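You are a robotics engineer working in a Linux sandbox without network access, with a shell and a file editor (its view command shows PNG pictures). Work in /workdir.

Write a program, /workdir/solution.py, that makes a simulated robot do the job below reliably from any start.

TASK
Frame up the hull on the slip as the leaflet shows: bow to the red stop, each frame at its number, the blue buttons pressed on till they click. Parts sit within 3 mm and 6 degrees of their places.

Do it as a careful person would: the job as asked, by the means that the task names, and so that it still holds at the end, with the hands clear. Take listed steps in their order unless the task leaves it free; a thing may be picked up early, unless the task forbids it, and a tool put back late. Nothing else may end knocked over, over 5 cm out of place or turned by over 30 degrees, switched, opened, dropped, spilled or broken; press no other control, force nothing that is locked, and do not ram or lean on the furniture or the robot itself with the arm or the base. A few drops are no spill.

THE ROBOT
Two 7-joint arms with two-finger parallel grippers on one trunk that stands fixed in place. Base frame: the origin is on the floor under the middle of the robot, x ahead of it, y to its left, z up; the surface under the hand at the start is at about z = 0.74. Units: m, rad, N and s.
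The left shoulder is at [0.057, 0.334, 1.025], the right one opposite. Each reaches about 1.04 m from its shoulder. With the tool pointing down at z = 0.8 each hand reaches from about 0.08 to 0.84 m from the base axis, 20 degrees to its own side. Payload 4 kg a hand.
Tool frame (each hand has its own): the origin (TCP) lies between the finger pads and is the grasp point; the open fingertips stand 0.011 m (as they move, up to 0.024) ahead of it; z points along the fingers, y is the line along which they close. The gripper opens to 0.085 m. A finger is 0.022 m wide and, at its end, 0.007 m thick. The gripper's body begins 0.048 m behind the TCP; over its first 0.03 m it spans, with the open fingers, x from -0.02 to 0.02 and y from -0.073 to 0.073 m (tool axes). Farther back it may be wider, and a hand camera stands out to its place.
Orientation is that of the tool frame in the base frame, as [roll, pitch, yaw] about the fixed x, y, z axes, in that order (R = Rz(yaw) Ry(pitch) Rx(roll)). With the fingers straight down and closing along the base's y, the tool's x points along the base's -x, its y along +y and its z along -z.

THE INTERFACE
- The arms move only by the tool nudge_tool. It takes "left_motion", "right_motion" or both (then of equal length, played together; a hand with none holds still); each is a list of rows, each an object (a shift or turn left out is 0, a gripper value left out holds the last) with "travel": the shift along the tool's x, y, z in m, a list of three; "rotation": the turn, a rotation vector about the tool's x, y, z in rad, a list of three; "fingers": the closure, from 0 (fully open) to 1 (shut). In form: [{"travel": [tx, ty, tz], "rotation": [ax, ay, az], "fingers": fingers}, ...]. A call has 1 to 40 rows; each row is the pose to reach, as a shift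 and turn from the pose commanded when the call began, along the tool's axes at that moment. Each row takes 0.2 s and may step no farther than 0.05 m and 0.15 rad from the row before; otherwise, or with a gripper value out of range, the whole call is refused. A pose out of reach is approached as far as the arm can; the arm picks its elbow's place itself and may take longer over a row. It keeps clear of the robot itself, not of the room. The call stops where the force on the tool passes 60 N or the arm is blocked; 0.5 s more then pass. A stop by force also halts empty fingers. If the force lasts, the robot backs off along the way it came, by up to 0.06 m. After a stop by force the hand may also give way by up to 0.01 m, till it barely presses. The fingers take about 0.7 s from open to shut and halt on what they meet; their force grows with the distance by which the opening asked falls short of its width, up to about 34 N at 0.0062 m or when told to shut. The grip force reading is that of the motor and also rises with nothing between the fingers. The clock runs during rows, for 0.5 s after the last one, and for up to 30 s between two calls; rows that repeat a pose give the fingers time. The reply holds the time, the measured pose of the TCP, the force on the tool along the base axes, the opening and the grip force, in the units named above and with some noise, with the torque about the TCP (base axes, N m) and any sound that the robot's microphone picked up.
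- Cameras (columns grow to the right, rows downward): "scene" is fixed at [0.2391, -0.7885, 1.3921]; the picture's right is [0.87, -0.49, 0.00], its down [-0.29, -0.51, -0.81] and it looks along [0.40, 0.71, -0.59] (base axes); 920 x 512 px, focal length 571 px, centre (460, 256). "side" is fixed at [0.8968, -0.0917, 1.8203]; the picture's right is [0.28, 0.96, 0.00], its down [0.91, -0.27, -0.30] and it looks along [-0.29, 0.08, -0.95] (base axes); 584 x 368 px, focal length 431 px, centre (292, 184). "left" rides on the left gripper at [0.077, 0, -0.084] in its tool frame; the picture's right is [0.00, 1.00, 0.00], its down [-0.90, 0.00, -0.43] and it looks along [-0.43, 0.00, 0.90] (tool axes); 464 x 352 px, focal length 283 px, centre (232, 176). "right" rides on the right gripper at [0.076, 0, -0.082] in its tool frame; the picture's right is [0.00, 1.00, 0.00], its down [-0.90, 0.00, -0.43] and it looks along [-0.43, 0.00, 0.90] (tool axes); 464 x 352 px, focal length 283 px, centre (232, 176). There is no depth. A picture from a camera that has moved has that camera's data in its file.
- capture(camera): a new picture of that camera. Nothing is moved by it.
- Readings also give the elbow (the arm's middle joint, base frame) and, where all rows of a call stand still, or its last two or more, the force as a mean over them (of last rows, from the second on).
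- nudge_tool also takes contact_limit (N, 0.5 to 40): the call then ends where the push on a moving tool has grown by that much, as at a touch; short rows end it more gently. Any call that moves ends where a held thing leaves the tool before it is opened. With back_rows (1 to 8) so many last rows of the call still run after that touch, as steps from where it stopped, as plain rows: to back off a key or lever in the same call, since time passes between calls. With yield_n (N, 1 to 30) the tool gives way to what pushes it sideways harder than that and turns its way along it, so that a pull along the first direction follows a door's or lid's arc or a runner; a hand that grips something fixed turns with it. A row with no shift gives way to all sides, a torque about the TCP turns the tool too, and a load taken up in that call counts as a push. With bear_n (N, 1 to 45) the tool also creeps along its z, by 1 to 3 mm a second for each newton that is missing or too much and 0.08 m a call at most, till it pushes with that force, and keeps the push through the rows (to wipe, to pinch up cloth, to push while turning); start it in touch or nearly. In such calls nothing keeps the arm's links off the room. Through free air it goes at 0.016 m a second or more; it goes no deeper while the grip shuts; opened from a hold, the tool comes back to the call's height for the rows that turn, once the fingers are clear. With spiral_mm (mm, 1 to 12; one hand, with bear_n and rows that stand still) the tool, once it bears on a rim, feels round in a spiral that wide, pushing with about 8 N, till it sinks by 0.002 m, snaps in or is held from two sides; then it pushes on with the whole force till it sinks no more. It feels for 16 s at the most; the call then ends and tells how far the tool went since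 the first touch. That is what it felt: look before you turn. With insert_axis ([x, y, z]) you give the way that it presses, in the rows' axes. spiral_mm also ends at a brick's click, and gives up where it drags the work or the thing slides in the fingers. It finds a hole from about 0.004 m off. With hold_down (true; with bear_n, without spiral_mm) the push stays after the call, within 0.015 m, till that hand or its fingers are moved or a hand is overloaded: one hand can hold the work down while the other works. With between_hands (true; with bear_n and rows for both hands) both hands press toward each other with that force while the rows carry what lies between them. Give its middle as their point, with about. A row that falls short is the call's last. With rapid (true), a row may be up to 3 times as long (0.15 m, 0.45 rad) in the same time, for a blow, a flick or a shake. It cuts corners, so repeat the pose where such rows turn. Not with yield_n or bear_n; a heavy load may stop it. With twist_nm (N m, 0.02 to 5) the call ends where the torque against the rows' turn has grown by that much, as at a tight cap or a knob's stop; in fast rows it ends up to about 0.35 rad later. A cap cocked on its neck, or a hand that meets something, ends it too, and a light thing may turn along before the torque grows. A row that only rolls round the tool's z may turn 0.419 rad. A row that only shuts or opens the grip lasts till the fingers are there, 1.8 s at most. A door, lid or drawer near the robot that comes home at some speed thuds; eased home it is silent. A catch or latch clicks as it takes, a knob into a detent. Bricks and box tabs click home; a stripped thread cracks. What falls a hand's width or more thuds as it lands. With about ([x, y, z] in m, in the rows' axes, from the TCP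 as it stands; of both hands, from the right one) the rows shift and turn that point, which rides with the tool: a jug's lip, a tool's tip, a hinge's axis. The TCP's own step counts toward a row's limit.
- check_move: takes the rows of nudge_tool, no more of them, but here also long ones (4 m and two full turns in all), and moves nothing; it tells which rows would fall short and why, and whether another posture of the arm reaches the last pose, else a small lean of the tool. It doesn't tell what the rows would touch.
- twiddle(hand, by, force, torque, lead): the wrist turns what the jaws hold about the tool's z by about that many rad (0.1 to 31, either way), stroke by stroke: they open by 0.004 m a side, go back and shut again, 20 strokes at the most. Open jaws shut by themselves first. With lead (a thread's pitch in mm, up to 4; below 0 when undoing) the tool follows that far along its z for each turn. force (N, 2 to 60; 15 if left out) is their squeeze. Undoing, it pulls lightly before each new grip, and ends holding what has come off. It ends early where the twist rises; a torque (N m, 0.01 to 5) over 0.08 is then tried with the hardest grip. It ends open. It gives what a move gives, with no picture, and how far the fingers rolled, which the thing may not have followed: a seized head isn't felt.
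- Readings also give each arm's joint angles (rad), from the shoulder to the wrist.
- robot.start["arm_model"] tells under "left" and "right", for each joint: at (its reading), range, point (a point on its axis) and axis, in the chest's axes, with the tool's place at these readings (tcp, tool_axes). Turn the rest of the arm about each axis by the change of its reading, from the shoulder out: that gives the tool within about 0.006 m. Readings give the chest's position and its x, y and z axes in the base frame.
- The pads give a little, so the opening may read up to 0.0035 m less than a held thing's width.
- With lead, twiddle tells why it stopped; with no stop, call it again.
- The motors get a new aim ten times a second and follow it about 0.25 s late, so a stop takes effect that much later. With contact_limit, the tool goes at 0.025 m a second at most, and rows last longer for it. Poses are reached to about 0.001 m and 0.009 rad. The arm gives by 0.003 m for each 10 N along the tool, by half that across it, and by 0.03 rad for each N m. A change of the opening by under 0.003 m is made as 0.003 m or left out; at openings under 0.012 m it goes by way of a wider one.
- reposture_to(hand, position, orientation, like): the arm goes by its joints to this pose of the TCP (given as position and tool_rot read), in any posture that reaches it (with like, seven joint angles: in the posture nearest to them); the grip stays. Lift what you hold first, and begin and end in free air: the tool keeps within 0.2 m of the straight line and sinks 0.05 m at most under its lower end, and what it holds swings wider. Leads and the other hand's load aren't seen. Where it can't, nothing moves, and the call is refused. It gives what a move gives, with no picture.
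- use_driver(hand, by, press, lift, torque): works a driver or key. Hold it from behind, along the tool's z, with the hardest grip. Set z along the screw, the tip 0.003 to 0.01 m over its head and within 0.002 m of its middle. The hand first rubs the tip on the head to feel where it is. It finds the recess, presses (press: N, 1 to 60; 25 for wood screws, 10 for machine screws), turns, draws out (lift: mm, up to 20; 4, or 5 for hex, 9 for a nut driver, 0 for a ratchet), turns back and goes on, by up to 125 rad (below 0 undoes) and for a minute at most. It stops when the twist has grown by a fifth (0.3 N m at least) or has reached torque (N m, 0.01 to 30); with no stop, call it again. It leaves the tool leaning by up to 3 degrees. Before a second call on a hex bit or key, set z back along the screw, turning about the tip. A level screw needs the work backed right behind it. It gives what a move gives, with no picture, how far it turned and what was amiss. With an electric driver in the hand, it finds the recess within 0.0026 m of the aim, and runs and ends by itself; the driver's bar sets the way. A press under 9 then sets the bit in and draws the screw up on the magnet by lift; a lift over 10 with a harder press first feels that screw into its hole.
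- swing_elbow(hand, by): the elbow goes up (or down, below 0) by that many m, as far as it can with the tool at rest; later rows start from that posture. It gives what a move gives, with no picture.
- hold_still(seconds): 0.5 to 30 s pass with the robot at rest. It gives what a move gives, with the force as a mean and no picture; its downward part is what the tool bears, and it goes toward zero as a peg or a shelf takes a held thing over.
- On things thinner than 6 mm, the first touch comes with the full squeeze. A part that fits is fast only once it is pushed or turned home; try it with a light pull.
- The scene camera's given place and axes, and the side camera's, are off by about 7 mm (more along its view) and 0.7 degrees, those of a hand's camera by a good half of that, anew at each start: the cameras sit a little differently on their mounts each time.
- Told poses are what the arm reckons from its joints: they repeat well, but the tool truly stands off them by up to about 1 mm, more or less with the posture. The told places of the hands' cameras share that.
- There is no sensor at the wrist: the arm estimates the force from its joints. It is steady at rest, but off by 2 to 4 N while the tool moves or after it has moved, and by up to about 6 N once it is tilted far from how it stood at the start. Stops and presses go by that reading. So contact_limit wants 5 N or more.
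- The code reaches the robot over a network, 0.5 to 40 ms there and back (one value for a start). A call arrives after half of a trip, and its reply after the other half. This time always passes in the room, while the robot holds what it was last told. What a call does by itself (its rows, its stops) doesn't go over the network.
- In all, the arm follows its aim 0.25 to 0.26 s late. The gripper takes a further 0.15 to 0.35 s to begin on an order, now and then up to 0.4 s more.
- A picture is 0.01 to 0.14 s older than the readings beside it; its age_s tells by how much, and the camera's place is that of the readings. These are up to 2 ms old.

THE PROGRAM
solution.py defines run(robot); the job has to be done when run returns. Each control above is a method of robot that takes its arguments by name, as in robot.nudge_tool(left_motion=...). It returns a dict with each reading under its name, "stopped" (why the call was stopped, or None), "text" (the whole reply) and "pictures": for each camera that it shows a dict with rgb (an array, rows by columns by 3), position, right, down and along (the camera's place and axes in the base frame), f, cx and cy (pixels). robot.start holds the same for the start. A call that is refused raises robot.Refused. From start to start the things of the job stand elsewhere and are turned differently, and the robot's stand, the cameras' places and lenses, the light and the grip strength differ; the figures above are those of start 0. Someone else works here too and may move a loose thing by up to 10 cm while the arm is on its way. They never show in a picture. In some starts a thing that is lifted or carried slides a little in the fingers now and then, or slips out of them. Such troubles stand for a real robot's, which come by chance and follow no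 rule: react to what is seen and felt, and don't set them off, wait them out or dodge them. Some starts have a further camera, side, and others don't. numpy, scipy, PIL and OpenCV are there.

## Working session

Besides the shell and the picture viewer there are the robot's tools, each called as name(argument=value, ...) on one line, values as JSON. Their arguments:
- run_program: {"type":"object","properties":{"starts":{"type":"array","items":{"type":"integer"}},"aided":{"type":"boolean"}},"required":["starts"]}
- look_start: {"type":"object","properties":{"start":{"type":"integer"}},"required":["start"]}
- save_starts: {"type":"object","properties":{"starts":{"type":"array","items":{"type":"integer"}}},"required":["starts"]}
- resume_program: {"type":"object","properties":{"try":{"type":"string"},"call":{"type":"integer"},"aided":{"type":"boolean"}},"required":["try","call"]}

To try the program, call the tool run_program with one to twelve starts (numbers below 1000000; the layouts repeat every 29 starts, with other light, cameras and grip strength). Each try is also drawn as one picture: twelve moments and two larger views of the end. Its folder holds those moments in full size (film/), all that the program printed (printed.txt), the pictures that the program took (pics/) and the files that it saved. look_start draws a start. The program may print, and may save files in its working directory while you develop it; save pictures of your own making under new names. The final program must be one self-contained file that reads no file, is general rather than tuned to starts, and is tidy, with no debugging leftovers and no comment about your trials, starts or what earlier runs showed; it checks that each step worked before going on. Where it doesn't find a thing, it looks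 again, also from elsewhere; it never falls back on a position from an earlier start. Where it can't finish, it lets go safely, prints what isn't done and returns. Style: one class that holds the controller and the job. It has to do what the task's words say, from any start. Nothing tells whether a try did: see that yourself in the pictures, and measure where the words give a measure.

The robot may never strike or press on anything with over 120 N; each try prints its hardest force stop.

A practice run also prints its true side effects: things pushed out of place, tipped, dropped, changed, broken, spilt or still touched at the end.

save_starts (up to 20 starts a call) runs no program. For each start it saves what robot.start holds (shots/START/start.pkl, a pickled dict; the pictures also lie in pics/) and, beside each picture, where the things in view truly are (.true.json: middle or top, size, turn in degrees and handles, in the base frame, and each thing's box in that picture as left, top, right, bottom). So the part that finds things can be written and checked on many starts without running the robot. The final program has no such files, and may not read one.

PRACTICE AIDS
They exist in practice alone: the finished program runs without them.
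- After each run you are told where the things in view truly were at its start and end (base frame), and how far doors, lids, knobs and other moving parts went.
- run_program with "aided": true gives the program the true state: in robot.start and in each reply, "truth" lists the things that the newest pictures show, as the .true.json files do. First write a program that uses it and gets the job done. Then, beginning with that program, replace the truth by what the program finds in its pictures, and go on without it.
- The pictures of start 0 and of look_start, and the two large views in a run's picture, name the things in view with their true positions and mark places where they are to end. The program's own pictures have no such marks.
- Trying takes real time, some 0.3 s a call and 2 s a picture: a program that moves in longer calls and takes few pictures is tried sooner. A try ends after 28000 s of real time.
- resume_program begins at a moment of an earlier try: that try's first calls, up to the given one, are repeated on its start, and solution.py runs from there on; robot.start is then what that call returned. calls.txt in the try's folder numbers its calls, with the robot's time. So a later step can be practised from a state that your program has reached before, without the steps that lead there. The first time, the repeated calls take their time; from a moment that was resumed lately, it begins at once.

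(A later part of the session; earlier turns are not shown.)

```bash
cd /workdir && cat src/c_fit.py src/e_kin.py lib.py rec.py truthlib.py sheet.py solution.py
```

```text
# ---------------------------------------------------------------- fitting shapes to pictures

def unknown(T, shift, turn):
    """A pose to be fitted, with how far it may be off along and about its own axes."""
    spread = np.r_[np.broadcast_to(shift, 3), np.broadcast_to(turn, 3)]
    return Record(T=T.copy(), expected=T.copy(), spread=spread, cov=np.diag(spread ** 2))


def back(link):
    """A link of a chain, taken the other way."""
    return inverse(link) if isinstance(link, np.ndarray) else Record(reverse=link)


def link_pose(link):
    if isinstance(link, np.ndarray):
        return link
    return inverse(link.reverse.T) if hasattr(link, "reverse") else link.T


def chain_pose(chain):
    result = np.eye(4)
    for link in chain:
        result = result @ link_pose(link)
    return result


def sighting(view, shape, chain, covers=(), keep=None):
    """A shape in a picture. The chain's links lead from the camera to the shape; covers are
    pairs of a shape and its chain that may hide it; keep picks among its edge points."""
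    return Record(view=view, shape=shape, chain=chain, covers=covers, keep=keep)


def project(view, points):
    return view.centre + view.f * points[..., :2] / np.maximum(points[..., 2:], 0.01)


def sample(image, pixels):
    pixels = np.asarray(pixels, np.float32)
    flat = pixels.reshape(len(pixels), -1, 2)
    values = cv2.remap(image, flat, None, cv2.INTER_LINEAR, borderMode=cv2.BORDER_REPLICATE)
    return values.reshape(pixels.shape[:-1] + image.shape[2:])


def visible_edges(seen):
    """The indices of the edge points that the camera sees."""
    shape, view, T = seen.shape, seen.view, chain_pose(seen.chain)
    points = apply(T, shape.points)
    normals = shape.normals @ T[:3, :3].T
    facing = np.einsum("ij,ikj->ik", -unit(points), normals) > 0
    pixels = project(view, points)
    good = np.where(shape.printed, facing[:, 0], np.where(shape.rim_only, facing[:, 0] != facing[:, 1], facing.any(1)))
    good &= (points[:, 2] > 0.03) & (pixels > 3).all(1) & (pixels < view.size - 4).all(1)
    good &= np.linalg.norm(np.cross(unit(points), shape.tangents @ T[:3, :3].T), axis=1) > 0.2
    if seen.keep is not None:
        good &= seen.keep
    index = np.flatnonzero(good)
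    lifted = points + 0.3 * MM * np.where(shape.printed[:, None], normals[:, 0], normals.sum(1))
    for cover, chain in ((shape, seen.chain), *seen.covers):
        index = index[~blocked(cover, chain_pose(chain), lifted[index], np.zeros(3))]
    return index, facing[index]


def edge_geometry(seen, index, unknowns):
    """Pixels and normals of edge points, and how far they go along the normals with each unknown."""
    T = chain_pose(seen.chain)
    points, tangents = apply(T, seen.shape.points[index]), seen.shape.tangents[index] @ T[:3, :3].T
    depth = points[:, 2:]
    along = unit(tangents[:, :2] - points[:, :2] * tangents[:, 2:] / depth)
    across = np.c_[along[:, 1], -along[:, 0]]
    pull = seen.view.f / depth * np.c_[across, -(across * points[:, :2]).sum(1) / depth[:, 0]]
    jacobian = np.zeros((len(index), 6 * len(unknowns)))
    before = np.eye(4)
    for link in seen.chain:
        after = before @ link_pose(link)
        node, frame, sign = (link.reverse, before, -1) if hasattr(link, "reverse") else (link, after, 1)
        for k, candidate in enumerate(unknowns):
            if candidate is node:
                local = pull @ frame[:3, :3]
                jacobian[:, 6 * k:6 * k + 6] += sign * np.c_[local, np.cross(apply(inverse(frame), points), local)]
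        before = after
    return project(seen.view, points), across, pull, jacobian


STEP = 0.5


def edge_profiles(seen, unknowns, reach):
    """Across each visible edge point: how much each place within reach (pixels) looks like that edge."""
    index, facing = visible_edges(seen)
    if len(index) == 0:
        return None
    shape, view = seen.shape, seen.view
    pixels, across, pull, jacobian = edge_geometry(seen, index, unknowns)
    steps = np.arange(-reach - 2, reach + 2 + STEP / 2, STEP)
    line = pixels[:, None] + steps[:, None] * across[:, None]
    along = across[:, None, ::-1] * (1, -1)
    colours = sum(sample(view.colour, line + k * along) for k in (-1, 0, 1)) / 3
    slope = np.linalg.norm(gaussian_filter1d(colours, 1.3, axis=1, order=1), axis=2) / STEP
    strength = slope / (slope + view.contrast)
    peak = (slope > np.roll(slope, 1, 1)) & (slope >= np.roll(slope, -1, 1))
    curve = np.roll(slope, 1, 1) + np.roll(slope, -1, 1) - 2 * slope
    places = steps + STEP * np.clip((np.roll(slope, 1, 1) - np.roll(slope, -1, 1)) / (2 * curve - 1e-9), -0.5, 0.5)
    peak[:, :3] = peak[:, -3:] = False
    match = np.where(peak, strength * likeness(seen, index, facing, line, pull), 0)
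    crowd = np.bincount(shape.edge[index])[shape.edge[index]]
    return Record(seen=seen, index=index, pixels=pixels, across=across, jacobian=jacobian, places=places,
                  match=match, weight=1 / (1 + crowd / 12))


def likeness(seen, index, facing, line, pull):
    return 1.0


def prior_terms(unknowns):
    spread = np.concatenate([node.spread for node in unknowns])
    return np.concatenate([offset(node.expected, node.T) for node in unknowns]), spread


def nudge_unknowns(unknowns, step):
    for k, node in enumerate(unknowns):
        node.T = node.T @ pose(step[6 * k:6 * k + 3], step[6 * k + 3:6 * k + 6])


def stacked_profiles(sightings, unknowns, reach):
    found = [p for p in (edge_profiles(seen, unknowns, reach) for seen in sightings) if p]
    if not found:
        return None
    return Record(each=found, **{name: np.concatenate([getattr(p, name) for p in found])
                                 for name in ("jacobian", "places", "match", "weight")})


def search(sightings, unknowns, reach):
    """Moves the unknowns, within their spread, to where most edges find a match."""
    edges = stacked_profiles(sightings, unknowns, reach)
    if edges is None:
        return
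    random = np.random.default_rng(0)
    rows = random.permutation(len(edges.weight))[:500]
    jacobian, match, weight = edges.jacobian[rows], edges.match[rows], edges.weight[rows]
    off, spread = prior_terms(unknowns)
    steps = -off + 1.3 * spread * random.normal(size=(3000, len(spread)))
    steps[0] = 0
    for blur in np.geomspace(max(reach / 5, 1.0), 0.7, 5):
        soft = np.zeros_like(match)
        for k in range(-int(2.5 * blur / STEP), int(2.5 * blur / STEP) + 1):
            soft = np.maximum(soft, np.roll(match, k, 1) * np.exp(-0.5 * (k * STEP / blur) ** 2))
        soft[:, [0, -1]] = 0
        columns = np.clip(np.rint(steps @ jacobian.T / STEP).astype(int) + match.shape[1] // 2, 0, match.shape[1] - 1)
        score = soft[np.arange(len(rows)), columns] @ weight / weight.sum()
        score -= 0.002 * (((off + steps) / spread) ** 2).sum(1)
        best = steps[np.argsort(-score)[:40]]
        scatter = np.linalg.inv(jacobian.T @ jacobian / len(rows) / (0.6 * blur) ** 2 + np.diag(9 / spread ** 2))
        steps = np.vstack([best, np.repeat(best, 40, 0) + random.normal(size=(1600, len(spread))) @ np.linalg.cholesky(scatter).T])
    nudge_unknowns(unknowns, best[0])


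def refine(sightings, unknowns, widths=(1.5, 1.0, 0.7, 0.6)):
    """Robust least squares on the nearest matches. Returns the share of edges that agree, and their number."""
    result = Record(support=0.0, count=0, each=[])
    for width in widths:
        edges = stacked_profiles(sightings, unknowns, 4)
        if edges is None:
            return result
        off, spread = prior_terms(unknowns)
        step, rows = np.zeros(len(spread)), np.arange(len(edges.weight))
        for _ in range(4):
            miss = edges.places - (edges.jacobian @ step)[:, None]
            closeness = edges.match * np.exp(-0.5 * (miss / width) ** 2)
            nearest = closeness.argmax(1)
            weight = edges.weight * closeness[rows, nearest] / 0.3 ** 2
            information = edges.jacobian.T @ (weight[:, None] * edges.jacobian) + np.diag(spread ** -2.0)
            step = np.linalg.solve(information, edges.jacobian.T @ (weight * edges.places[rows, nearest]) - off / spread ** 2)
        nudge_unknowns(unknowns, step)
    cov = np.linalg.inv(information)
    for k, node in enumerate(unknowns):
        node.cov = cov[6 * k:6 * k + 6, 6 * k:6 * k + 6]
    agree = (edges.match * np.exp(-0.5 * miss ** 2)).max(1)
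    first = 0
    for one in edges.each:
        part = slice(first, first + len(one.index))
        one.agree, one.miss, first = agree[part], miss[rows, nearest][part], part.stop
    return Record(support=agree @ edges.weight / edges.weight.sum(), count=len(rows), each=edges.each)


def make_view(picture):
    rgb = np.asarray(picture["rgb"], np.float32)
    colour = cv2.cvtColor(rgb, cv2.COLOR_RGB2YCrCb) * np.float32([1, 1.5, 1.5])
    return Record(rgb=rgb, colour=colour, contrast=5.0, f=picture["f"], size=np.array(rgb.shape[1::-1]),
                  centre=np.array([picture["cx"], picture["cy"]]) - 0.5,
                  told=pose_from_axes(picture["position"], picture["right"], picture["down"], picture["along"]))


# ---------------------------------------------------------------- the arms' reach

def arm_model(start, hand):
    model = start["arm_model"][hand]
    chest = pose_from_axes(start["chest position"], *np.array(start["chest axes"], float))
    tool = pose_from_axes(model["tcp"], *np.array(model["tool_axes"], float))
    return Record(at=np.array(model["at"]), range=np.array(model["range"]), tool=chest @ tool,
                  points=apply(chest, model["point"]), axes=unit(np.array(model["axis"]) @ chest[:3, :3].T))


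def forward(arm, joints):
    """The tool's pose at these joint angles, its Jacobian, and a point on each joint's axis."""
    T, points, axes = np.eye(4), np.zeros((7, 3)), np.zeros((7, 3))
    for k in range(7):
        points[k], axes[k] = apply(T, arm.points[k]), T[:3, :3] @ arm.axes[k]
        step = pose(turn=arm.axes[k] * (joints[k] - arm.at[k]))
        step[:3, 3] = arm.points[k] - step[:3, :3] @ arm.points[k]
        T = T @ step
    T = T @ arm.tool
    return T, np.vstack([np.cross(axes, T[:3, 3] - points).T, axes.T]), points


def solve_arm(arm, target, joints, rounds=25):
    """Joint angles for a tool pose with the elbow up, found from the given ones, ranges aside. None if out of reach."""
    joints = np.array(joints, float)
    for _ in range(rounds):
        T, jacobian, _ = forward(arm, joints)
        error = np.r_[target[:3, 3] - T[:3, 3], 0.3 * turn_of(target @ inverse(T)), -0.1 * joints[2]]
        if np.abs(error).max() < 0.002:
            return joints
        system = np.vstack([jacobian * np.c_[[1, 1, 1, 0.3, 0.3, 0.3]], 0.1 * np.eye(7)[2]])
        step = system.T @ np.linalg.solve(system @ system.T + 1e-4 * np.eye(7), error)
        joints += step * min(1, 0.5 / np.abs(step).max())
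    return None


def between(start, end, shift=0.045, turn=0.14, long_way=False):
    """Poses on the straight way from start (left out) to end, no farther apart than these steps."""
    step = offset(start, end)
    if long_way:
        step[3:] *= 1 - 2 * np.pi / np.linalg.norm(step[3:])
    count = int(np.ceil(max(np.linalg.norm(step[:3]) / shift, np.linalg.norm(step[3:]) / turn, 1e-6)))
    return [start @ pose(step[:3] * k / count, step[3:] * k / count) for k in range(1, count + 1)]

import glob as _g, pickle, sys, time
for _f in sorted(_g.glob('/workdir/src/[a-y]_*.py')):
    exec(compile(open(_f).read(),_f,'exec'),globals())
np.set_printoptions(suppress=True,linewidth=200,precision=3)
from sheet import sheet
def draw(view,each,scale=3,box=None,flip=True,gamma=0.8):
    im=(255*(view.rgb[...,::-1]/255.)**gamma).astype('u1')
    im=cv2.resize(im,None,fx=scale,fy=scale,interpolation=cv2.INTER_CUBIC)
    allp=[]
    for e in each:
        if e.seen.view is not view: continue
        px=edge_geometry(e.seen,e.index,[])[0]; allp.append(px)
        for p,a in zip(px,e.agree):
            q=((p+0.5)*scale-0.5)*16
            cv2.circle(im,(int(q[0]),int(q[1])),20,(0,255,255) if a>0.35 else (255,0,255) if a>0.12 else (0,0,255),-1,cv2.LINE_AA,4)
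    if box=='auto' and allp:
        p=np.vstack(allp); lo=np.maximum(p.min(0)-12,0).astype(int); hi=(p.max(0)+12).astype(int); box=(lo[0],lo[1],hi[0],hi[1])
    if box and box!='auto': im=im[box[1]*scale:box[3]*scale,box[0]*scale:box[2]*scale]
    return im[::-1,::-1].copy() if flip else im
def tool_of(read,h):
    T=pose(read[h+'_position']); T[:3,:3]=Rotation.from_euler('xyz',read[h+'_tool_rot']).as_matrix(); return T
def rview(view,T,xr,yr,res=0.125,step=10,gamma=0.8,gain=1):
    "T: camera <- plane (x right, y down), mm ranges"
    xs=np.arange(xr[0],xr[1],res); ys=np.arange(yr[0],yr[1],res)
    XX,YY=np.meshgrid(xs,ys); P=apply(T,np.stack([XX,YY,0*XX],-1)*MM)
    im=cv2.remap(view.rgb[...,::-1].copy(),project(view,P).astype('f'),None,cv2.INTER_CUBIC)
    im=(255*np.clip(im*gain/255,0,1)**gamma).astype('u1'); ov=im.copy()
    for x in range(int(np.ceil(xr[0]/step))*step,xr[1],step):
        u=int(round((x-xr[0])/res)); cv2.line(ov,(u,0),(u,im.shape[0]),(255,0,255),1)
        for i in(im,ov): cv2.putText(i,str(x),(u+2,12),0,0.42,(0,255,255),1)
    for y in range(int(np.ceil(yr[0]/step))*step,yr[1],step):
        u=int(round((y-yr[0])/res)); cv2.line(ov,(0,u),(im.shape[1],u),(255,0,255),1)
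        for i in(im,ov): cv2.putText(i,str(y),(2,u-2),0,0.42,(0,255,255),1)
    return cv2.addWeighted(im,0.65,ov,0.35,0)
M0=pose([0.077,0,-0.0848],[-0.3488,-0.3488,1.543])

import pickle as _pickle, time as _time
class Recorder:
    "development only: keeps every call and reply"
    def __init__(self,robot):
        self._r=robot; self.start=robot.start; self.Refused=robot.Refused; self.log=[('start',{},robot.start)]
    def __getattr__(self,name):
        f=getattr(self._r,name)
        def call(**kw):
            try: r=f(**kw)
            except self._r.Refused as e:
                self.log.append((name,kw,{'refused':str(e)})); raise
            self.log.append((name,kw,r)); return r
        return call
    def save(self): _pickle.dump(self.log,open('rec.pkl','wb'))
import json,pickle
def truth(s):
    T={}
    for c in ['scene','side','left','right']:
        try: d=json.load(open(f'/workdir/shots/{s}/pics/000_{c}.true.json'))
        except: continue
        for t in d['things']:
            T.setdefault((t['name'],tuple(t['centre'])),t)
    return list(T.values())
def start(s): return pickle.load(open(f'/workdir/shots/{s}/start.pkl','rb'))
import cv2,numpy as np,sys
def sheet(ims,name='tmp/a.png',cols=2,scale=1.0):
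    ims=[cv2.imread(i) if isinstance(i,str) else i for i in ims]
    ims=[cv2.resize(i,None,fx=scale,fy=scale,interpolation=cv2.INTER_CUBIC if scale>1 else cv2.INTER_AREA) for i in ims]
    h=max(i.shape[0] for i in ims); w=max(i.shape[1] for i in ims)
    ims=[cv2.copyMakeBorder(i,0,h-i.shape[0],0,w-i.shape[1],cv2.BORDER_CONSTANT) for i in ims]
    while len(ims)%cols: ims.append(np.zeros_like(ims[0]))
< truncated lines 305-586 >
... (gap[..., 0] * span[..., 1] - gap[..., 1] * span[..., 0]) / area
        crosses = ((s > 0) & (s < 1) & (t > 0) & (t < 1)).any(1)
        hit[close[within]] |= crosses | inside(solid.outline, a + span[:, 0] / 2)
    return hit


# ---------------------------------------------------------------- fitting shapes to pictures

def unknown(T, shift, turn):
    """A pose to be fitted, with how far it may be off along and about its own axes."""
    spread = np.r_[np.broadcast_to(shift, 3), np.broadcast_to(turn, 3)]
    return Record(T=T.copy(), expected=T.copy(), spread=spread, cov=np.diag(spread ** 2))


def back(link):
    """A link of a chain, taken the other way."""
    return inverse(link) if isinstance(link, np.ndarray) else Record(reverse=link)


def link_pose(link):
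    if isinstance(link, np.ndarray):
        return link
    return inverse(link.reverse.T) if hasattr(link, "reverse") else link.T


def chain_pose(chain):
    result = np.eye(4)
    for link in chain:
        result = result @ link_pose(link)
    return result


def sighting(view, shape, chain, covers=(), keep=None):
    """A shape in a picture. The chain's links lead from the camera to the shape; covers are
    pairs of a shape and its chain that may hide it; keep picks among its edge points."""
    return Record(view=view, shape=shape, chain=chain, covers=covers, keep=keep)


def project(view, points):
    return view.centre + view.f * points[..., :2] / np.maximum(points[..., 2:], 0.01)


def sample(image, pixels):
    pixels = np.asarray(pixels, np.float32)
    flat = pixels.reshape(len(pixels), -1, 2)
    values = cv2.remap(image, flat, None, cv2.INTER_LINEAR, borderMode=cv2.BORDER_REPLICATE)
    return values.reshape(pixels.shape[:-1] + image.shape[2:])


def visible_edges(seen):
    """The indices of the edge points that the camera sees."""
    shape, view, T = seen.shape, seen.view, chain_pose(seen.chain)
    points = apply(T, shape.points)
    normals = shape.normals @ T[:3, :3].T
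    facing = np.einsum("ij,ikj->ik", -unit(points), normals) > 0
    pixels = project(view, points)
    good = np.where(shape.printed, facing[:, 0], np.where(shape.rim_only, facing[:, 0] != facing[:, 1], facing.any(1)))
    good &= (points[:, 2] > 0.03) & (pixels > 3).all(1) & (pixels < view.size - 4).all(1)
    good &= np.linalg.norm(np.cross(unit(points), shape.tangents @ T[:3, :3].T), axis=1) > 0.2
    if seen.keep is not None:
        good &= seen.keep
    index = np.flatnonzero(good)
    lifted = points + 0.3 * MM * np.where(shape.printed[:, None], normals[:, 0], normals.sum(1))
    for cover, chain in ((shape, seen.chain), *seen.covers):
        index = index[~blocked(cover, chain_pose(chain), lifted[index], np.zeros(3))]
    return index, facing[index]


def edge_geometry(seen, index, unknowns):
    """Pixels and normals of edge points, and how far they go along the normals with each unknown."""
    T = chain_pose(seen.chain)
    points, tangents = apply(T, seen.shape.points[index]), seen.shape.tangents[index] @ T[:3, :3].T
    depth = points[:, 2:]
    along = unit(tangents[:, :2] - points[:, :2] * tangents[:, 2:] / depth)
    across = np.c_[along[:, 1], -along[:, 0]]
    pull = seen.view.f / depth * np.c_[across, -(across * points[:, :2]).sum(1) / depth[:, 0]]
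    jacobian = np.zeros((len(index), 6 * len(unknowns)))
    before = np.eye(4)
    for link in seen.chain:
        after = before @ link_pose(link)
        node, frame, sign = (link.reverse, before, -1) if hasattr(link, "reverse") else (link, after, 1)
        for k, candidate in enumerate(unknowns):
            if candidate is node:
                local = pull @ frame[:3, :3]
                jacobian[:, 6 * k:6 * k + 6] += sign * np.c_[local, np.cross(apply(inverse(frame), points), local)]
        before = after
    return project(seen.view, points), across, pull, jacobian


STEP = 0.5


def edge_profiles(seen, unknowns, reach):
    """Across each visible edge point: how much each place within reach (pixels) looks like that edge."""
    index, facing = visible_edges(seen)
    if len(index) == 0:
        return None
    shape, view = seen.shape, seen.view
    pixels, across, pull, jacobian = edge_geometry(seen, index, unknowns)
    steps = np.arange(-reach - 2, reach + 2 + STEP / 2, STEP)
    line = pixels[:, None] + steps[:, None] * across[:, None]
    along = across[:, None, ::-1] * (1, -1)
    colours = sum(sample(view.colour, line + k * along) for k in (-1, 0, 1)) / 3
    slope = np.linalg.norm(gaussian_filter1d(colours, 1.3, axis=1, order=1), axis=2) / STEP
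    strength = slope / (slope + view.contrast)
    peak = (slope > np.roll(slope, 1, 1)) & (slope >= np.roll(slope, -1, 1))
    curve = np.roll(slope, 1, 1) + np.roll(slope, -1, 1) - 2 * slope
    places = steps + STEP * np.clip((np.roll(slope, 1, 1) - np.roll(slope, -1, 1)) / (2 * curve - 1e-9), -0.5, 0.5)
    peak[:, :3] = peak[:, -3:] = False
    match = np.where(peak, strength * likeness(seen, index, facing, line, pull), 0)
    crowd = np.bincount(shape.edge[index])[shape.edge[index]]
    return Record(seen=seen, index=index, pixels=pixels, across=across, jacobian=jacobian, places=places,
                  match=match, weight=1 / (1 + crowd / 12))


def likeness(seen, index, facing, line, pull):
    return 1.0


def prior_terms(unknowns):
    spread = np.concatenate([node.spread for node in unknowns])
    return np.concatenate([offset(node.expected, node.T) for node in unknowns]), spread


def nudge_unknowns(unknowns, step):
    for k, node in enumerate(unknowns):
        node.T = node.T @ pose(step[6 * k:6 * k + 3], step[6 * k + 3:6 * k + 6])


def stacked_profiles(sightings, unknowns, reach):
    found = [p for p in (edge_profiles(seen, unknowns, reach) for seen in sightings) if p]
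    if not found:
        return None
    return Record(each=found, **{name: np.concatenate([getattr(p, name) for p in found])
                                 for name in ("jacobian", "places", "match", "weight")})


def search(sightings, unknowns, reach):
    """Moves the unknowns, within their spread, to where most edges find a match."""
    edges = stacked_profiles(sightings, unknowns, reach)
    if edges is None:
        return
    random = np.random.default_rng(0)
    rows = random.permutation(len(edges.weight))[:500]
    jacobian, match, weight = edges.jacobian[rows], edges.match[rows], edges.weight[rows]
    off, spread = prior_terms(unknowns)
    steps = -off + 1.3 * spread * random.normal(size=(3000, len(spread)))
    steps[0] = 0
    for blur in np.geomspace(max(reach / 5, 1.0), 0.7, 5):
        soft = np.zeros_like(match)
        for k in range(-int(2.5 * blur / STEP), int(2.5 * blur / STEP) + 1):
            soft = np.maximum(soft, np.roll(match, k, 1) * np.exp(-0.5 * (k * STEP / blur) ** 2))
        soft[:, [0, -1]] = 0
        columns = np.clip(np.rint(steps @ jacobian.T / STEP).astype(int) + match.shape[1] // 2, 0, match.shape[1] - 1)
        score = soft[np.arange(len(rows)), columns] @ weight / weight.sum()
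        score -= 0.002 * (((off + steps) / spread) ** 2).sum(1)
        best = steps[np.argsort(-score)[:40]]
        scatter = np.linalg.inv(jacobian.T @ jacobian / len(rows) / (0.6 * blur) ** 2 + np.diag(9 / spread ** 2))
        steps = np.vstack([best, np.repeat(best, 40, 0) + random.normal(size=(1600, len(spread))) @ np.linalg.cholesky(scatter).T])
    nudge_unknowns(unknowns, best[0])


def refine(sightings, unknowns, widths=(1.5, 1.0, 0.7, 0.6)):
    """Robust least squares on the nearest matches. Returns the share of edges that agree, and their number."""
    result = Record(support=0.0, count=0, each=[])
    for width in widths:
        edges = stacked_profiles(sightings, unknowns, 4)
        if edges is None:
            return result
        off, spread = prior_terms(unknowns)
        step, rows = np.zeros(len(spread)), np.arange(len(edges.weight))
        for _ in range(4):
            miss = edges.places - (edges.jacobian @ step)[:, None]
            closeness = edges.match * np.exp(-0.5 * (miss / width) ** 2)
            nearest = closeness.argmax(1)
            weight = edges.weight * closeness[rows, nearest] / 0.3 ** 2
            information = edges.jacobian.T @ (weight[:, None] * edges.jacobian) + np.diag(spread ** -2.0)
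            step = np.linalg.solve(information, edges.jacobian.T @ (weight * edges.places[rows, nearest]) - off / spread ** 2)
        nudge_unknowns(unknowns, step)
    cov = np.linalg.inv(information)
    for k, node in enumerate(unknowns):
        node.cov = cov[6 * k:6 * k + 6, 6 * k:6 * k + 6]
    agree = (edges.match * np.exp(-0.5 * miss ** 2)).max(1)
    first = 0
    for one in edges.each:
        part = slice(first, first + len(one.index))
        one.agree, one.miss, first = agree[part], miss[rows, nearest][part], part.stop
    return Record(support=agree @ edges.weight / edges.weight.sum(), count=len(rows), each=edges.each)


def make_view(picture):
    rgb = np.asarray(picture["rgb"], np.float32)
    colour = cv2.cvtColor(rgb, cv2.COLOR_RGB2YCrCb) * np.float32([1, 1.5, 1.5])
    return Record(rgb=rgb, colour=colour, contrast=5.0, f=picture["f"], size=np.array(rgb.shape[1::-1]),
                  centre=np.array([picture["cx"], picture["cy"]]) - 0.5,
                  told=pose_from_axes(picture["position"], picture["right"], picture["down"], picture["along"]))


# ---------------------------------------------------------------- the arms' reach

def arm_model(start, hand):
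    model = start["arm_model"][hand]
    chest = pose_from_axes(start["chest position"], *np.array(start["chest axes"], float))
    tool = pose_from_axes(model["tcp"], *np.array(model["tool_axes"], float))
    return Record(at=np.array(model["at"]), range=np.array(model["range"]), tool=chest @ tool,
                  points=apply(chest, model["point"]), axes=unit(np.array(model["axis"]) @ chest[:3, :3].T))


def forward(arm, joints):
    """The tool's pose at these joint angles, its Jacobian, and a point on each joint's axis."""
    T, points, axes = np.eye(4), np.zeros((7, 3)), np.zeros((7, 3))
    for k in range(7):
        points[k], axes[k] = apply(T, arm.points[k]), T[:3, :3] @ arm.axes[k]
        step = pose(turn=arm.axes[k] * (joints[k] - arm.at[k]))
        step[:3, 3] = arm.points[k] - step[:3, :3] @ arm.points[k]
        T = T @ step
    T = T @ arm.tool
    return T, np.vstack([np.cross(axes, T[:3, 3] - points).T, axes.T]), points


def solve_arm(arm, target, joints, rounds=25):
    """Joint angles for a tool pose with the elbow up, found from the given ones, ranges aside. None if out of reach."""
    joints = np.array(joints, float)
    for _ in range(rounds):
        T, jacobian, _ = forward(arm, joints)
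        error = np.r_[target[:3, 3] - T[:3, 3], 0.3 * turn_of(target @ inverse(T)), -0.1 * joints[2]]
        if np.abs(error).max() < 0.002:
            return joints
        system = np.vstack([jacobian * np.c_[[1, 1, 1, 0.3, 0.3, 0.3]], 0.1 * np.eye(7)[2]])
        step = system.T @ np.linalg.solve(system @ system.T + 1e-4 * np.eye(7), error)
        joints += step * min(1, 0.5 / np.abs(step).max())
    return None


def between(start, end, shift=0.045, turn=0.14, long_way=False):
    """Poses on the straight way from start (left out) to end, no farther apart than these steps."""
    step = offset(start, end)
    if long_way:
        step[3:] *= 1 - 2 * np.pi / np.linalg.norm(step[3:])
    count = int(np.ceil(max(np.linalg.norm(step[:3]) / shift, np.linalg.norm(step[3:]) / turn, 1e-6)))
    return [start @ pose(step[:3] * k / count, step[3:] * k / count) for k in range(1, count + 1)]


import pickle as _pickle, time as _time
class Recorder:
    "development only: keeps every call and reply"
    def __init__(self,robot):
        self._r=robot; self.start=robot.start; self.Refused=robot.Refused; self.log=[('start',{},robot.start)]
    def __getattr__(self,name):
        f=getattr(self._r,name)
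        def call(**kw):
            try: r=f(**kw)
            except self._r.Refused as e:
                self.log.append((name,kw,{'refused':str(e)})); raise
            self.log.append((name,kw,r)); return r
        return call
    def save(self): _pickle.dump(self.log,open('rec.pkl','wb'))
def down(yaw,pitch=0,at=(0,0,0)):
    return pose(at,yaw*DEG*Z)@pose(turn=-pitch*DEG*Y)@pose(turn=np.pi*Y)
class Ex:
    def __init__(s,r): s.r=r; s.last=r.start
    def tool(s,h):
        T=pose(s.last[h+'_position']); T[:3,:3]=Rotation.from_euler('xyz',s.last[h+'_tool_rot']).as_matrix(); return T
    def rows(s,h,poses):
        T=s.tool(h); return [dict(travel=list(offset(T,P)[:3]),rotation=list(offset(T,P)[3:])) for P in poses]
    def show(s,h,P,tag):
        T=s.tool(h); print(tag,h,'t',s.last['clock'],'err',np.round((T[:3,3]-P[:3,3])*1000,1),np.round(turn_of(T@inverse(P))*1000,1),s.last['stopped'],'F',s.last[h+'_contact_force'],s.last[h+'_joint angles'])
    def go(s,h,P,tag='go',shift=0.045,**kw):
        s.last=s.r.nudge_tool(**{h+'_motion':s.rows(h,between(s.tool(h),P,shift))},**kw); s.show(h,P,tag)
    def hold(s,h,P,t=0.5):
        s.last=s.r.hold_still(seconds=t); s.show(h,P,'hold')
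    def grip(s,h,g):
        s.last=s.r.nudge_tool(**{h+'_motion':[dict(fingers=float(1-g/0.085))]}); print('grip',g,s.last['clock'],s.last[h+'_finger_gap'],s.last[h+'_grip_force'])
def run(robot):
    r=Recorder(robot); x=Ex(r)
    try: explore(r,x)
    finally: r.save()

def explore(r,x):
    T=r.start['truth']; k=np.array([t for t in T if t['name']=='keel'][0]['centre']); sl=[t for t in T if t['name']=='building slip'][0]
    for h in HANDS:
        arm=arm_model(r.start,h)
        for yy in (0.33,0.11):
            y=k[1]+0.03+(yy if h=='left' else -yy)
            C=down(180,-25.5)@M0; C[:3,3]=[k[0]+0.01,y,1.13]
            P=C@inverse(M0)
            if yy==0.33:
                q=np.array(x.last[h+'_joint angles']); 
                x.go(h,down(90*np.sign(q[6])*(1 if h=='left' else -1),0,(P[:3,3]+x.tool(h)[:3,3])/2))
            x.go(h,P); x.hold(h,P); r.capture(camera=h)
        c=np.array(sl['centre'])+[0,0.06 if h=='left' else -0.06,0]
        for yaw,pitch,g in((180,0,0.085),(110,0,0.03),(250,0,0.018)):
            x.grip(h,g)
            P=down(yaw,pitch,c+[0,0,0.13]); x.go(h,P); x.hold(h,P); r.capture(camera=h)
        x.go(h,down(180,0,[0.4,0.5 if h=='left' else -0.5,1.0]))
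    r.capture(camera='scene')
    if abs(k[0]-0.529)<0.002 and abs(k[1]-0.012)<0.002 and abs(sl['centre'][0]-0.658)<0.002:
        h='left'; T0=x.tool(h)
        for name,row in (('x',dict(travel=[0.00025,0,0])),('y',dict(travel=[0,0.00025,0])),('yaw',dict(rotation=[0,0,0.002]))):
            o=[]
            for sg in [1]*10+[-1]*10:
                x.last=r.nudge_tool(left_motion=[{a:[sg*c for c in b] for a,b in row.items()}])
                o.append(np.round(offset(T0,x.tool(h))*1000,1))
            print(name); print(np.array(o).T)
M0=pose([0.077,0,-0.0848],[-0.3488,-0.3488,1.543])
np.set_printoptions(suppress=True,linewidth=200)
```

View /workdir/start0/pics/000_scene.png

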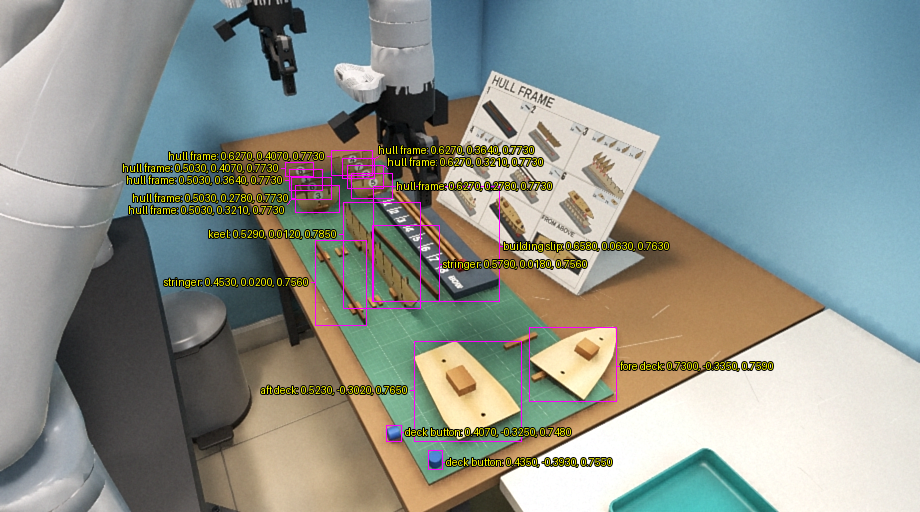

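run_program(starts=[1,3,5,6,7,9,12,15,17,18,23,26], aided=true)

```text
start 1: the program ran to its end; ended at 57 s after 41 calls; force stops 0; side effects: none; picture: runs/008_start1/film.png
truly, at the start (base frame, m): building slip middle [0.484, 0.123, 0.763], turned -90.0 degrees; keel middle [0.376, 0.12, 0.785], turned -90.0 degrees; hull frame middle [0.349, 0.472, 0.773], turned -90.0 degrees; hull frame middle [0.473, 0.429, 0.773], turned -90.0 degrees; hull frame middle [0.35, 0.386, 0.773], turned -90.0 degrees; hull frame middle [0.473, 0.515, 0.773], turned -90.0 degrees; hull frame middle [0.474, 0.386, 0.773], turned -90.0 degrees; hull frame middle [0.349, 0.429, 0.773], turned -90.0 degrees; hull frame middle [0.473, 0.472, 0.773], turned -90.0 degrees; hull frame middle [0.349, 0.515, 0.773], turned -90.0 degrees; stringer middle [0.284, 0.176, 0.756], turned -93.0 degrees; stringer middle [0.336, 0.128, 0.756], turned -90.0 degrees; aft deck middle [0.371, -0.195, 0.765], turned -90.0 degrees; fore deck middle [0.501, -0.199, 0.765], turned -90.0 degrees; deck button middle [0.271, -0.268, 0.755], turned 122.0 degrees; deck button middle [0.335, -0.33, 0.747], turned 68.0 degrees
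truly, at the end (base frame, m): building slip middle [0.484, 0.123, 0.763], turned -90.0 degrees; keel middle [0.376, 0.12, 0.785], turned -90.0 degrees; hull frame middle [0.349, 0.472, 0.773], turned -90.0 degrees; hull frame middle [0.473, 0.429, 0.773], turned -90.0 degrees; hull frame middle [0.35, 0.386, 0.773], turned -90.0 degrees; hull frame middle [0.473, 0.515, 0.773], turned -90.0 degrees; hull frame middle [0.474, 0.386, 0.773], turned -90.0 degrees; hull frame middle [0.349, 0.429, 0.773], turned -90.0 degrees; hull frame middle [0.473, 0.472, 0.773], turned -90.0 degrees; hull frame middle [0.349, 0.515, 0.773], turned -90.0 degrees; stringer middle [0.284, 0.176, 0.756], turned -93.0 degrees; stringer middle [0.336, 0.128, 0.756], turned -90.0 degrees; aft deck middle [0.371, -0.195, 0.765], turned -90.0 degrees; fore deck middle [0.501, -0.199, 0.765], turned -90.0 degrees; deck button middle [0.271, -0.268, 0.755], turned 122.0 degrees; deck button middle [0.335, -0.33, 0.747], turned 68.0 degrees
0.494, -0.014, 1.731, 0.007, 0.915, -0.337]
hold left t 13.4 err [0.3 0.8 0.8] [ 0.6 -0.   0. ] None F [-1.6, -1.6, 0.0] [0.319, 0.494, -0.014, 1.731, 0.007, 0.915, -0.337]
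grip 0.03 15.7 0.03 0.1
go left t 18.0 err [-0.6 -0.9  0.4] [ 3.1 -2.7 -0.3] None F [-1.3, -1.4, 1.3] [0.11, 0.522, -0.332, 1.726, 0.209, 0.927, 0.696]
hold left t 19.0 err [-0.5 -0.9  0.4] [ 2.4 -0.8  3.7] None F [-1.3, -1.4, 1.5] [0.11, 0.522, -0.33, 1.724, 0.208, 0.929, 0.695]
grip 0.018 20.1 0.018 0.2
go left t 24.3 err [ 0.7 -0.1  0. ] [-4.7  7.7 -3.8] None F [-1.2, -0.8, -1.3] [0.531, 0.506, 0.298, 1.735, -0.187, 0.934, -1.374]
hold left t 25.4 err [ 0.5  0.4 -0.7] [-4.6  7.7 -5.8] None F [-1.2, -0.6, -1.3] [0.529, 0.506, 0.298, 1.737, -0.187, 0.932, -1.372]
go left t 27.7 err [-0.6 -0.2  0.5] [-1.6 -9.  -3. ] None F [-0.2, -1.2, 0.2] [-0.904, 0.258, -0.545, 1.756, 0.14, 1.159, 0.325]
go right t 30.6 err [0.3 0.1 0. ] [ 5.   3.6 -6.8] None F [-2.6, -0.9, -1.4] [0.737, 0.195, 0.129, 1.717, -0.033, 1.23, 0.965]
go right t 33.5 err [ 0.4 -0.7  0.2] [-3.2 -2.   9.5] None F [1.6, -2.0, -3.3] [0.593, -0.147, -0.131, 2.182, 0.384, 0.801, -0.944]
hold right t 34.5 err [ 0.2 -0.2  0.3] [-3.2 -2.   7.5] None F [1.1, -2.1, -3.6] [0.595, -0.147, -0.131, 2.18, 0.384, 0.801, -0.946]
go right t 36.8 err [ 0.2 -0.3  0.2] [-3.2  0.1 -3.5] None F [-1.7, 0.0, -2.5] [0.88, 0.309, -0.37, 1.7, 0.611, 1.079, -1.504]
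hold right t 37.8 err [ 0.1 -0.3  0.1] [-3.2  0.1 -3.5] None F [-1.6, 0.2, -2.3] [0.88, 0.309, -0.37, 1.7, 0.611, 1.079, -1.504]
grip 0.085 39.3 0.0852 0.0
go right t 40.8 err [0.6 1.2 1.1] [ 0.4 -0.   0. ] None F [1.8, 2.0, -3.0] [0.543, 0.806, -0.412, 1.204, 0.316, 1.192, -0.958]
hold right t 41.8 err [0.3 0.8 0.6] [ 0.6 -4.   0. ] None F [0.4, 1.4, -2.4] [0.545, 0.803, -0.412, 1.213, 0.319, 1.185, -0.962]
grip 0.03 43.1 0.0296 0.0
go right t 45.4 err [-0.5  0.3  0.5] [-3.  -0.5  1.7] None F [-1.6, 0.0, -0.4] [0.703, 0.766, -0.089, 1.22, 0.072, 1.161, -2.016]
hold right t 46.4 err [-0.4  0.2  0.4] [-4.1 -3.2  4.7] None F [-1.3, 0.8, -0.4] [0.702, 0.766, -0.091, 1.22, 0.073, 1.161, -2.012]
grip 0.018 47.6 0.0176 0.1
go right t 51.7 err [0.5 0.2 0.1] [5.7 3.9 3.3] None F [-1.0, -1.5, -1.7] [0.421, 0.866, -0.684, 1.206, 0.527, 1.241, 0.133]
hold right t 52.7 err [0.7 0.1 0.4] [5.7 3.9 0.3] None F [-1.0, -1.4, -2.0] [0.421, 0.866, -0.682, 1.206, 0.527, 1.241, 0.131]
go right t 56.6 err [-1.   1.6  2.3] [-3.6 -2.  -0. ] None F [0.8, -1.3, -0.8] [-0.817, 0.244, -0.44, 1.752, 0.115, 1.168, 0.34]

start 3: the program ran to its end; ended at 56 s after 41 calls; force stops 0; side effects: none; picture: runs/008_start3/film.png
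truly, at the start (base frame, m): building slip middle [0.487, 0.015, 0.763], turned -90.0 degrees; keel middle [0.379, 0.012, 0.785], turned -90.0 degrees; hull frame middle [0.353, 0.364, 0.773], turned -90.0 degrees; hull frame middle [0.477, 0.321, 0.773], turned -90.0 degrees; hull frame middle [0.353, 0.278, 0.773], turned -90.0 degrees; hull frame middle [0.477, 0.407, 0.773], turned -90.0 degrees; hull frame middle [0.477, 0.278, 0.773], turned -90.0 degrees; hull frame middle [0.353, 0.321, 0.773], turned -90.0 degrees; hull frame middle [0.477, 0.364, 0.773], turned -90.0 degrees; hull frame middle [0.353, 0.407, 0.773], turned -90.0 degrees; stringer middle [0.359, 0.303, 0.756], turned -1.0 degrees; stringer middle [0.339, 0.02, 0.756], turned -90.0 degrees; aft deck middle [0.373, -0.303, 0.765], turned -90.0 degrees; fore deck middle [0.543, -0.336, 0.764], turned -174.0 degrees; deck button middle [0.254, -0.315, 0.747], turned 66.0 degrees; deck button middle [0.289, -0.33, 0.755], turned -90.0 degrees
truly, at the end (base frame, m): building slip middle [0.487, 0.015, 0.763], turned -90.0 degrees; keel middle [0.379, 0.012, 0.785], turned -90.0 degrees; hull frame middle [0.353, 0.364, 0.773], turned -90.0 degrees; hull frame middle [0.477, 0.321, 0.773], turned -90.0 degrees; hull frame middle [0.353, 0.278, 0.773], turned -90.0 degrees; hull frame middle [0.477, 0.407, 0.773], turned -90.0 degrees; hull frame middle [0.477, 0.278, 0.773], turned -90.0 degrees; hull frame middle [0.353, 0.321, 0.773], turned -90.0 degrees; hull frame middle [0.477, 0.364, 0.773], turned -90.0 degrees; hull frame middle [0.353, 0.407, 0.773], turned -90.0 degrees; stringer middle [0.359, 0.303, 0.756], turned -1.0 degrees; stringer middle [0.339, 0.02, 0.756], turned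 -90.0 degrees; aft deck middle [0.373, -0.303, 0.765], turned -90.0 degrees; fore deck middle [0.543, -0.336, 0.764], turned -174.0 degrees; deck button middle [0.254, -0.315, 0.747], turned 66.0 degrees; deck button middle [0.289, -0.33, 0.755], turned -90.0 degrees
199, 1.538, -0.646, 1.18, 0.033]
hold left t 13.8 err [0.5 0.7 0. ] [ 1.6 -2.   2. ] None F [-0.8, -0.2, -0.3] [-2.11, -0.761, -2.197, 1.541, -0.648, 1.176, 0.035]
grip 0.03 15.3 0.0304 0.1
go left t 17.7 err [ 0.8 -0.3 -0.5] [ 1.9 -5.3 -1.3] None F [1.6, -2.0, 0.9] [-2.253, -0.667, -2.485, 1.546, -0.44, 1.075, 1.096]
hold left t 18.7 err [ 0.7 -0.2 -0.7] [ 1.9 -5.3  1.7] None F [1.5, -2.0, 0.8] [-2.253, -0.668, -2.485, 1.546, -0.44, 1.075, 1.094]
grip 0.018 19.9 0.0185 0.0
go left t 24.0 err [-1.1 -0.7  0.1] [0.4 6.9 0.3] None F [-0.4, 0.2, -0.4] [-2.016, -0.885, -1.941, 1.529, -0.84, 1.321, -1.051]
hold left t 25.0 err [-0.8 -0.2  0.6] [ 0.4  6.9 -1.7] None F [0.1, 1.4, -0.1] [-2.018, -0.883, -1.941, 1.529, -0.838, 1.323, -1.047]
go left t 27.6 err [ 0.  -0.3 -0.2] [-1.6 -5.  -2. ] None F [1.5, -2.6, 1.4] [-2.885, -0.361, -2.091, 1.744, -0.337, 1.227, 0.883]
go right t 30.9 err [ 0.3 -0.1  0.1] [-2.   3.6  2.2] None F [-0.1, 0.4, 0.2] [0.396, 0.166, -0.005, 1.628, 0.002, 1.351, 1.171]
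go right t 33.8 err [-0.   0.5 -0.8] [-1.4 -2.9 -0.7] None F [-2.5, 2.2, 1.1] [0.138, -0.286, -0.08, 2.281, 0.113, 0.71, -0.291]
hold right t 34.8 err [-0.   0.5 -0.8] [ 0.5 -2.9 -1.7] None F [-2.6, 2.2, 1.1] [0.138, -0.286, -0.079, 2.281, 0.112, 0.71, -0.29]
go right t 37.3 err [-0.7 -1.1  0.9] [ 0.5 -2.9 -1.7] None F [-0.6, 1.2, -0.5] [0.29, 0.12, -0.792, 1.962, 0.595, 0.955, -1.388]
hold right t 38.4 err [-0.  -1.1  0.8] [ 0.5 -1.9 -1.7] None F [-0.5, 1.7, -0.5] [0.288, 0.12, -0.792, 1.962, 0.595, 0.955, -1.384]
grip 0.085 39.9 0.0851 0.0
go right t 41.4 err [ 0.6 -0.3 -1.1] [3.6 4.  4. ] None F [-1.0, 1.6, 0.0] [0.187, 0.738, -0.696, 1.48, 0.499, 1.107, -0.977]
hold right t 42.4 err [ 0.6 -0.3 -1.2] [3.6 4.  4. ] None F [-2.2, 0.4, 0.6] [0.187, 0.738, -0.696, 1.48, 0.499, 1.107, -0.977]
grip 0.03 43.8 0.0299 0.0
go right t 46.1 err [-0.4  0.2  0. ] [ 0.1 -0.4 -3.3] None F [-1.2, 1.2, 2.4] [0.36, 0.66, -0.38, 1.489, 0.267, 1.045, -2.028]
hold right t 47.2 err [-0.1  0.   0.1] [ 0.1 -0.4 -2.3] None F [-1.6, 1.3, 1.7] [0.36, 0.66, -0.38, 1.487, 0.267, 1.045, -2.025]
grip 0.018 48.3 0.018 0.1
go right t 52.5 err [-0.4  0.4  0. ] [-1.2 -3.4  5.3] None F [-1.4, 3.1, 0.9] [0.066, 0.846, -0.991, 1.478, 0.737, 1.215, 0.066]
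hold right t 53.5 err [-0.5  0.3  0.2] [-1.2 -3.4  1.3] None F [-1.4, 3.1, 1.0] [0.066, 0.846, -0.99, 1.478, 0.735, 1.215, 0.063]
go right t 56.4 err [ 0.2 -0.2  0.9] [ 1.6  5.  -5. ] None F [-0.6, 1.5, 1.1] [-1.196, 0.377, -0.991, 1.731, 0.333, 1.22, 0.113]

start 5: the program ran to its end; ended at 56 s after 41 calls; force stops 0; side effects: none; picture: runs/008_start5/film.png
truly, at the start (base frame, m): building slip middle [0.637, 0.115, 0.763], turned -90.0 degrees; keel middle [0.529, 0.112, 0.785], turned -90.0 degrees; hull frame middle [0.503, 0.464, 0.773], turned -90.0 degrees; hull frame middle [0.627, 0.421, 0.773], turned -90.0 degrees; hull frame middle [0.503, 0.378, 0.773], turned -90.0 degrees; hull frame middle [0.627, 0.507, 0.773], turned -90.0 degrees; hull frame middle [0.627, 0.378, 0.773], turned -90.0 degrees; hull frame middle [0.503, 0.421, 0.773], turned -90.0 degrees; hull frame middle [0.627, 0.464, 0.773], turned -90.0 degrees; hull frame middle [0.503, 0.507, 0.773], turned -90.0 degrees; stringer middle [0.453, 0.12, 0.756], turned -90.0 degrees; stringer middle [0.489, 0.12, 0.756], turned -90.0 degrees; aft deck middle [0.534, -0.222, 0.765], turned 95.0 degrees; fore deck middle [0.705, -0.219, 0.761], turned -57.0 degrees; deck button middle [0.406, -0.228, 0.748], turned 94.0 degrees; deck button middle [0.406, -0.267, 0.748], turned 81.0 degrees
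truly, at the end (base frame, m): building slip middle [0.637, 0.115, 0.763], turned -90.0 degrees; keel middle [0.529, 0.112, 0.785], turned -90.0 degrees; hull frame middle [0.503, 0.464, 0.773], turned -90.0 degrees; hull frame middle [0.627, 0.421, 0.773], turned -90.0 degrees; hull frame middle [0.503, 0.378, 0.773], turned -90.0 degrees; hull frame middle [0.627, 0.507, 0.773], turned -90.0 degrees; hull frame middle [0.627, 0.378, 0.773], turned -90.0 degrees; hull frame middle [0.503, 0.421, 0.773], turned -90.0 degrees; hull frame middle [0.627, 0.464, 0.773], turned -90.0 degrees; hull frame middle [0.503, 0.507, 0.773], turned -90.0 degrees; stringer middle [0.453, 0.12, 0.756], turned -90.0 degrees; stringer middle [0.489, 0.12, 0.756], turned -90.0 degrees; aft deck middle [0.534, -0.222, 0.765], turned 95.0 degrees; fore deck middle [0.705, -0.219, 0.761], turned -57.0 degrees; deck button middle [0.406, -0.228, 0.748], turned 94.0 degrees; deck button middle [0.406, -0.267, 0.748], turned 81.0 degrees
, 0.819, -0.136, 1.122, 0.108, 1.211, -0.33]
hold left t 12.8 err [ 0.2  0.3 -0.8] [ 3.6  3.  -0. ] None F [0.9, -0.4, -0.6] [0.197, 0.819, -0.136, 1.122, 0.108, 1.211, -0.328]
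grip 0.03 14.3 0.0304 0.1
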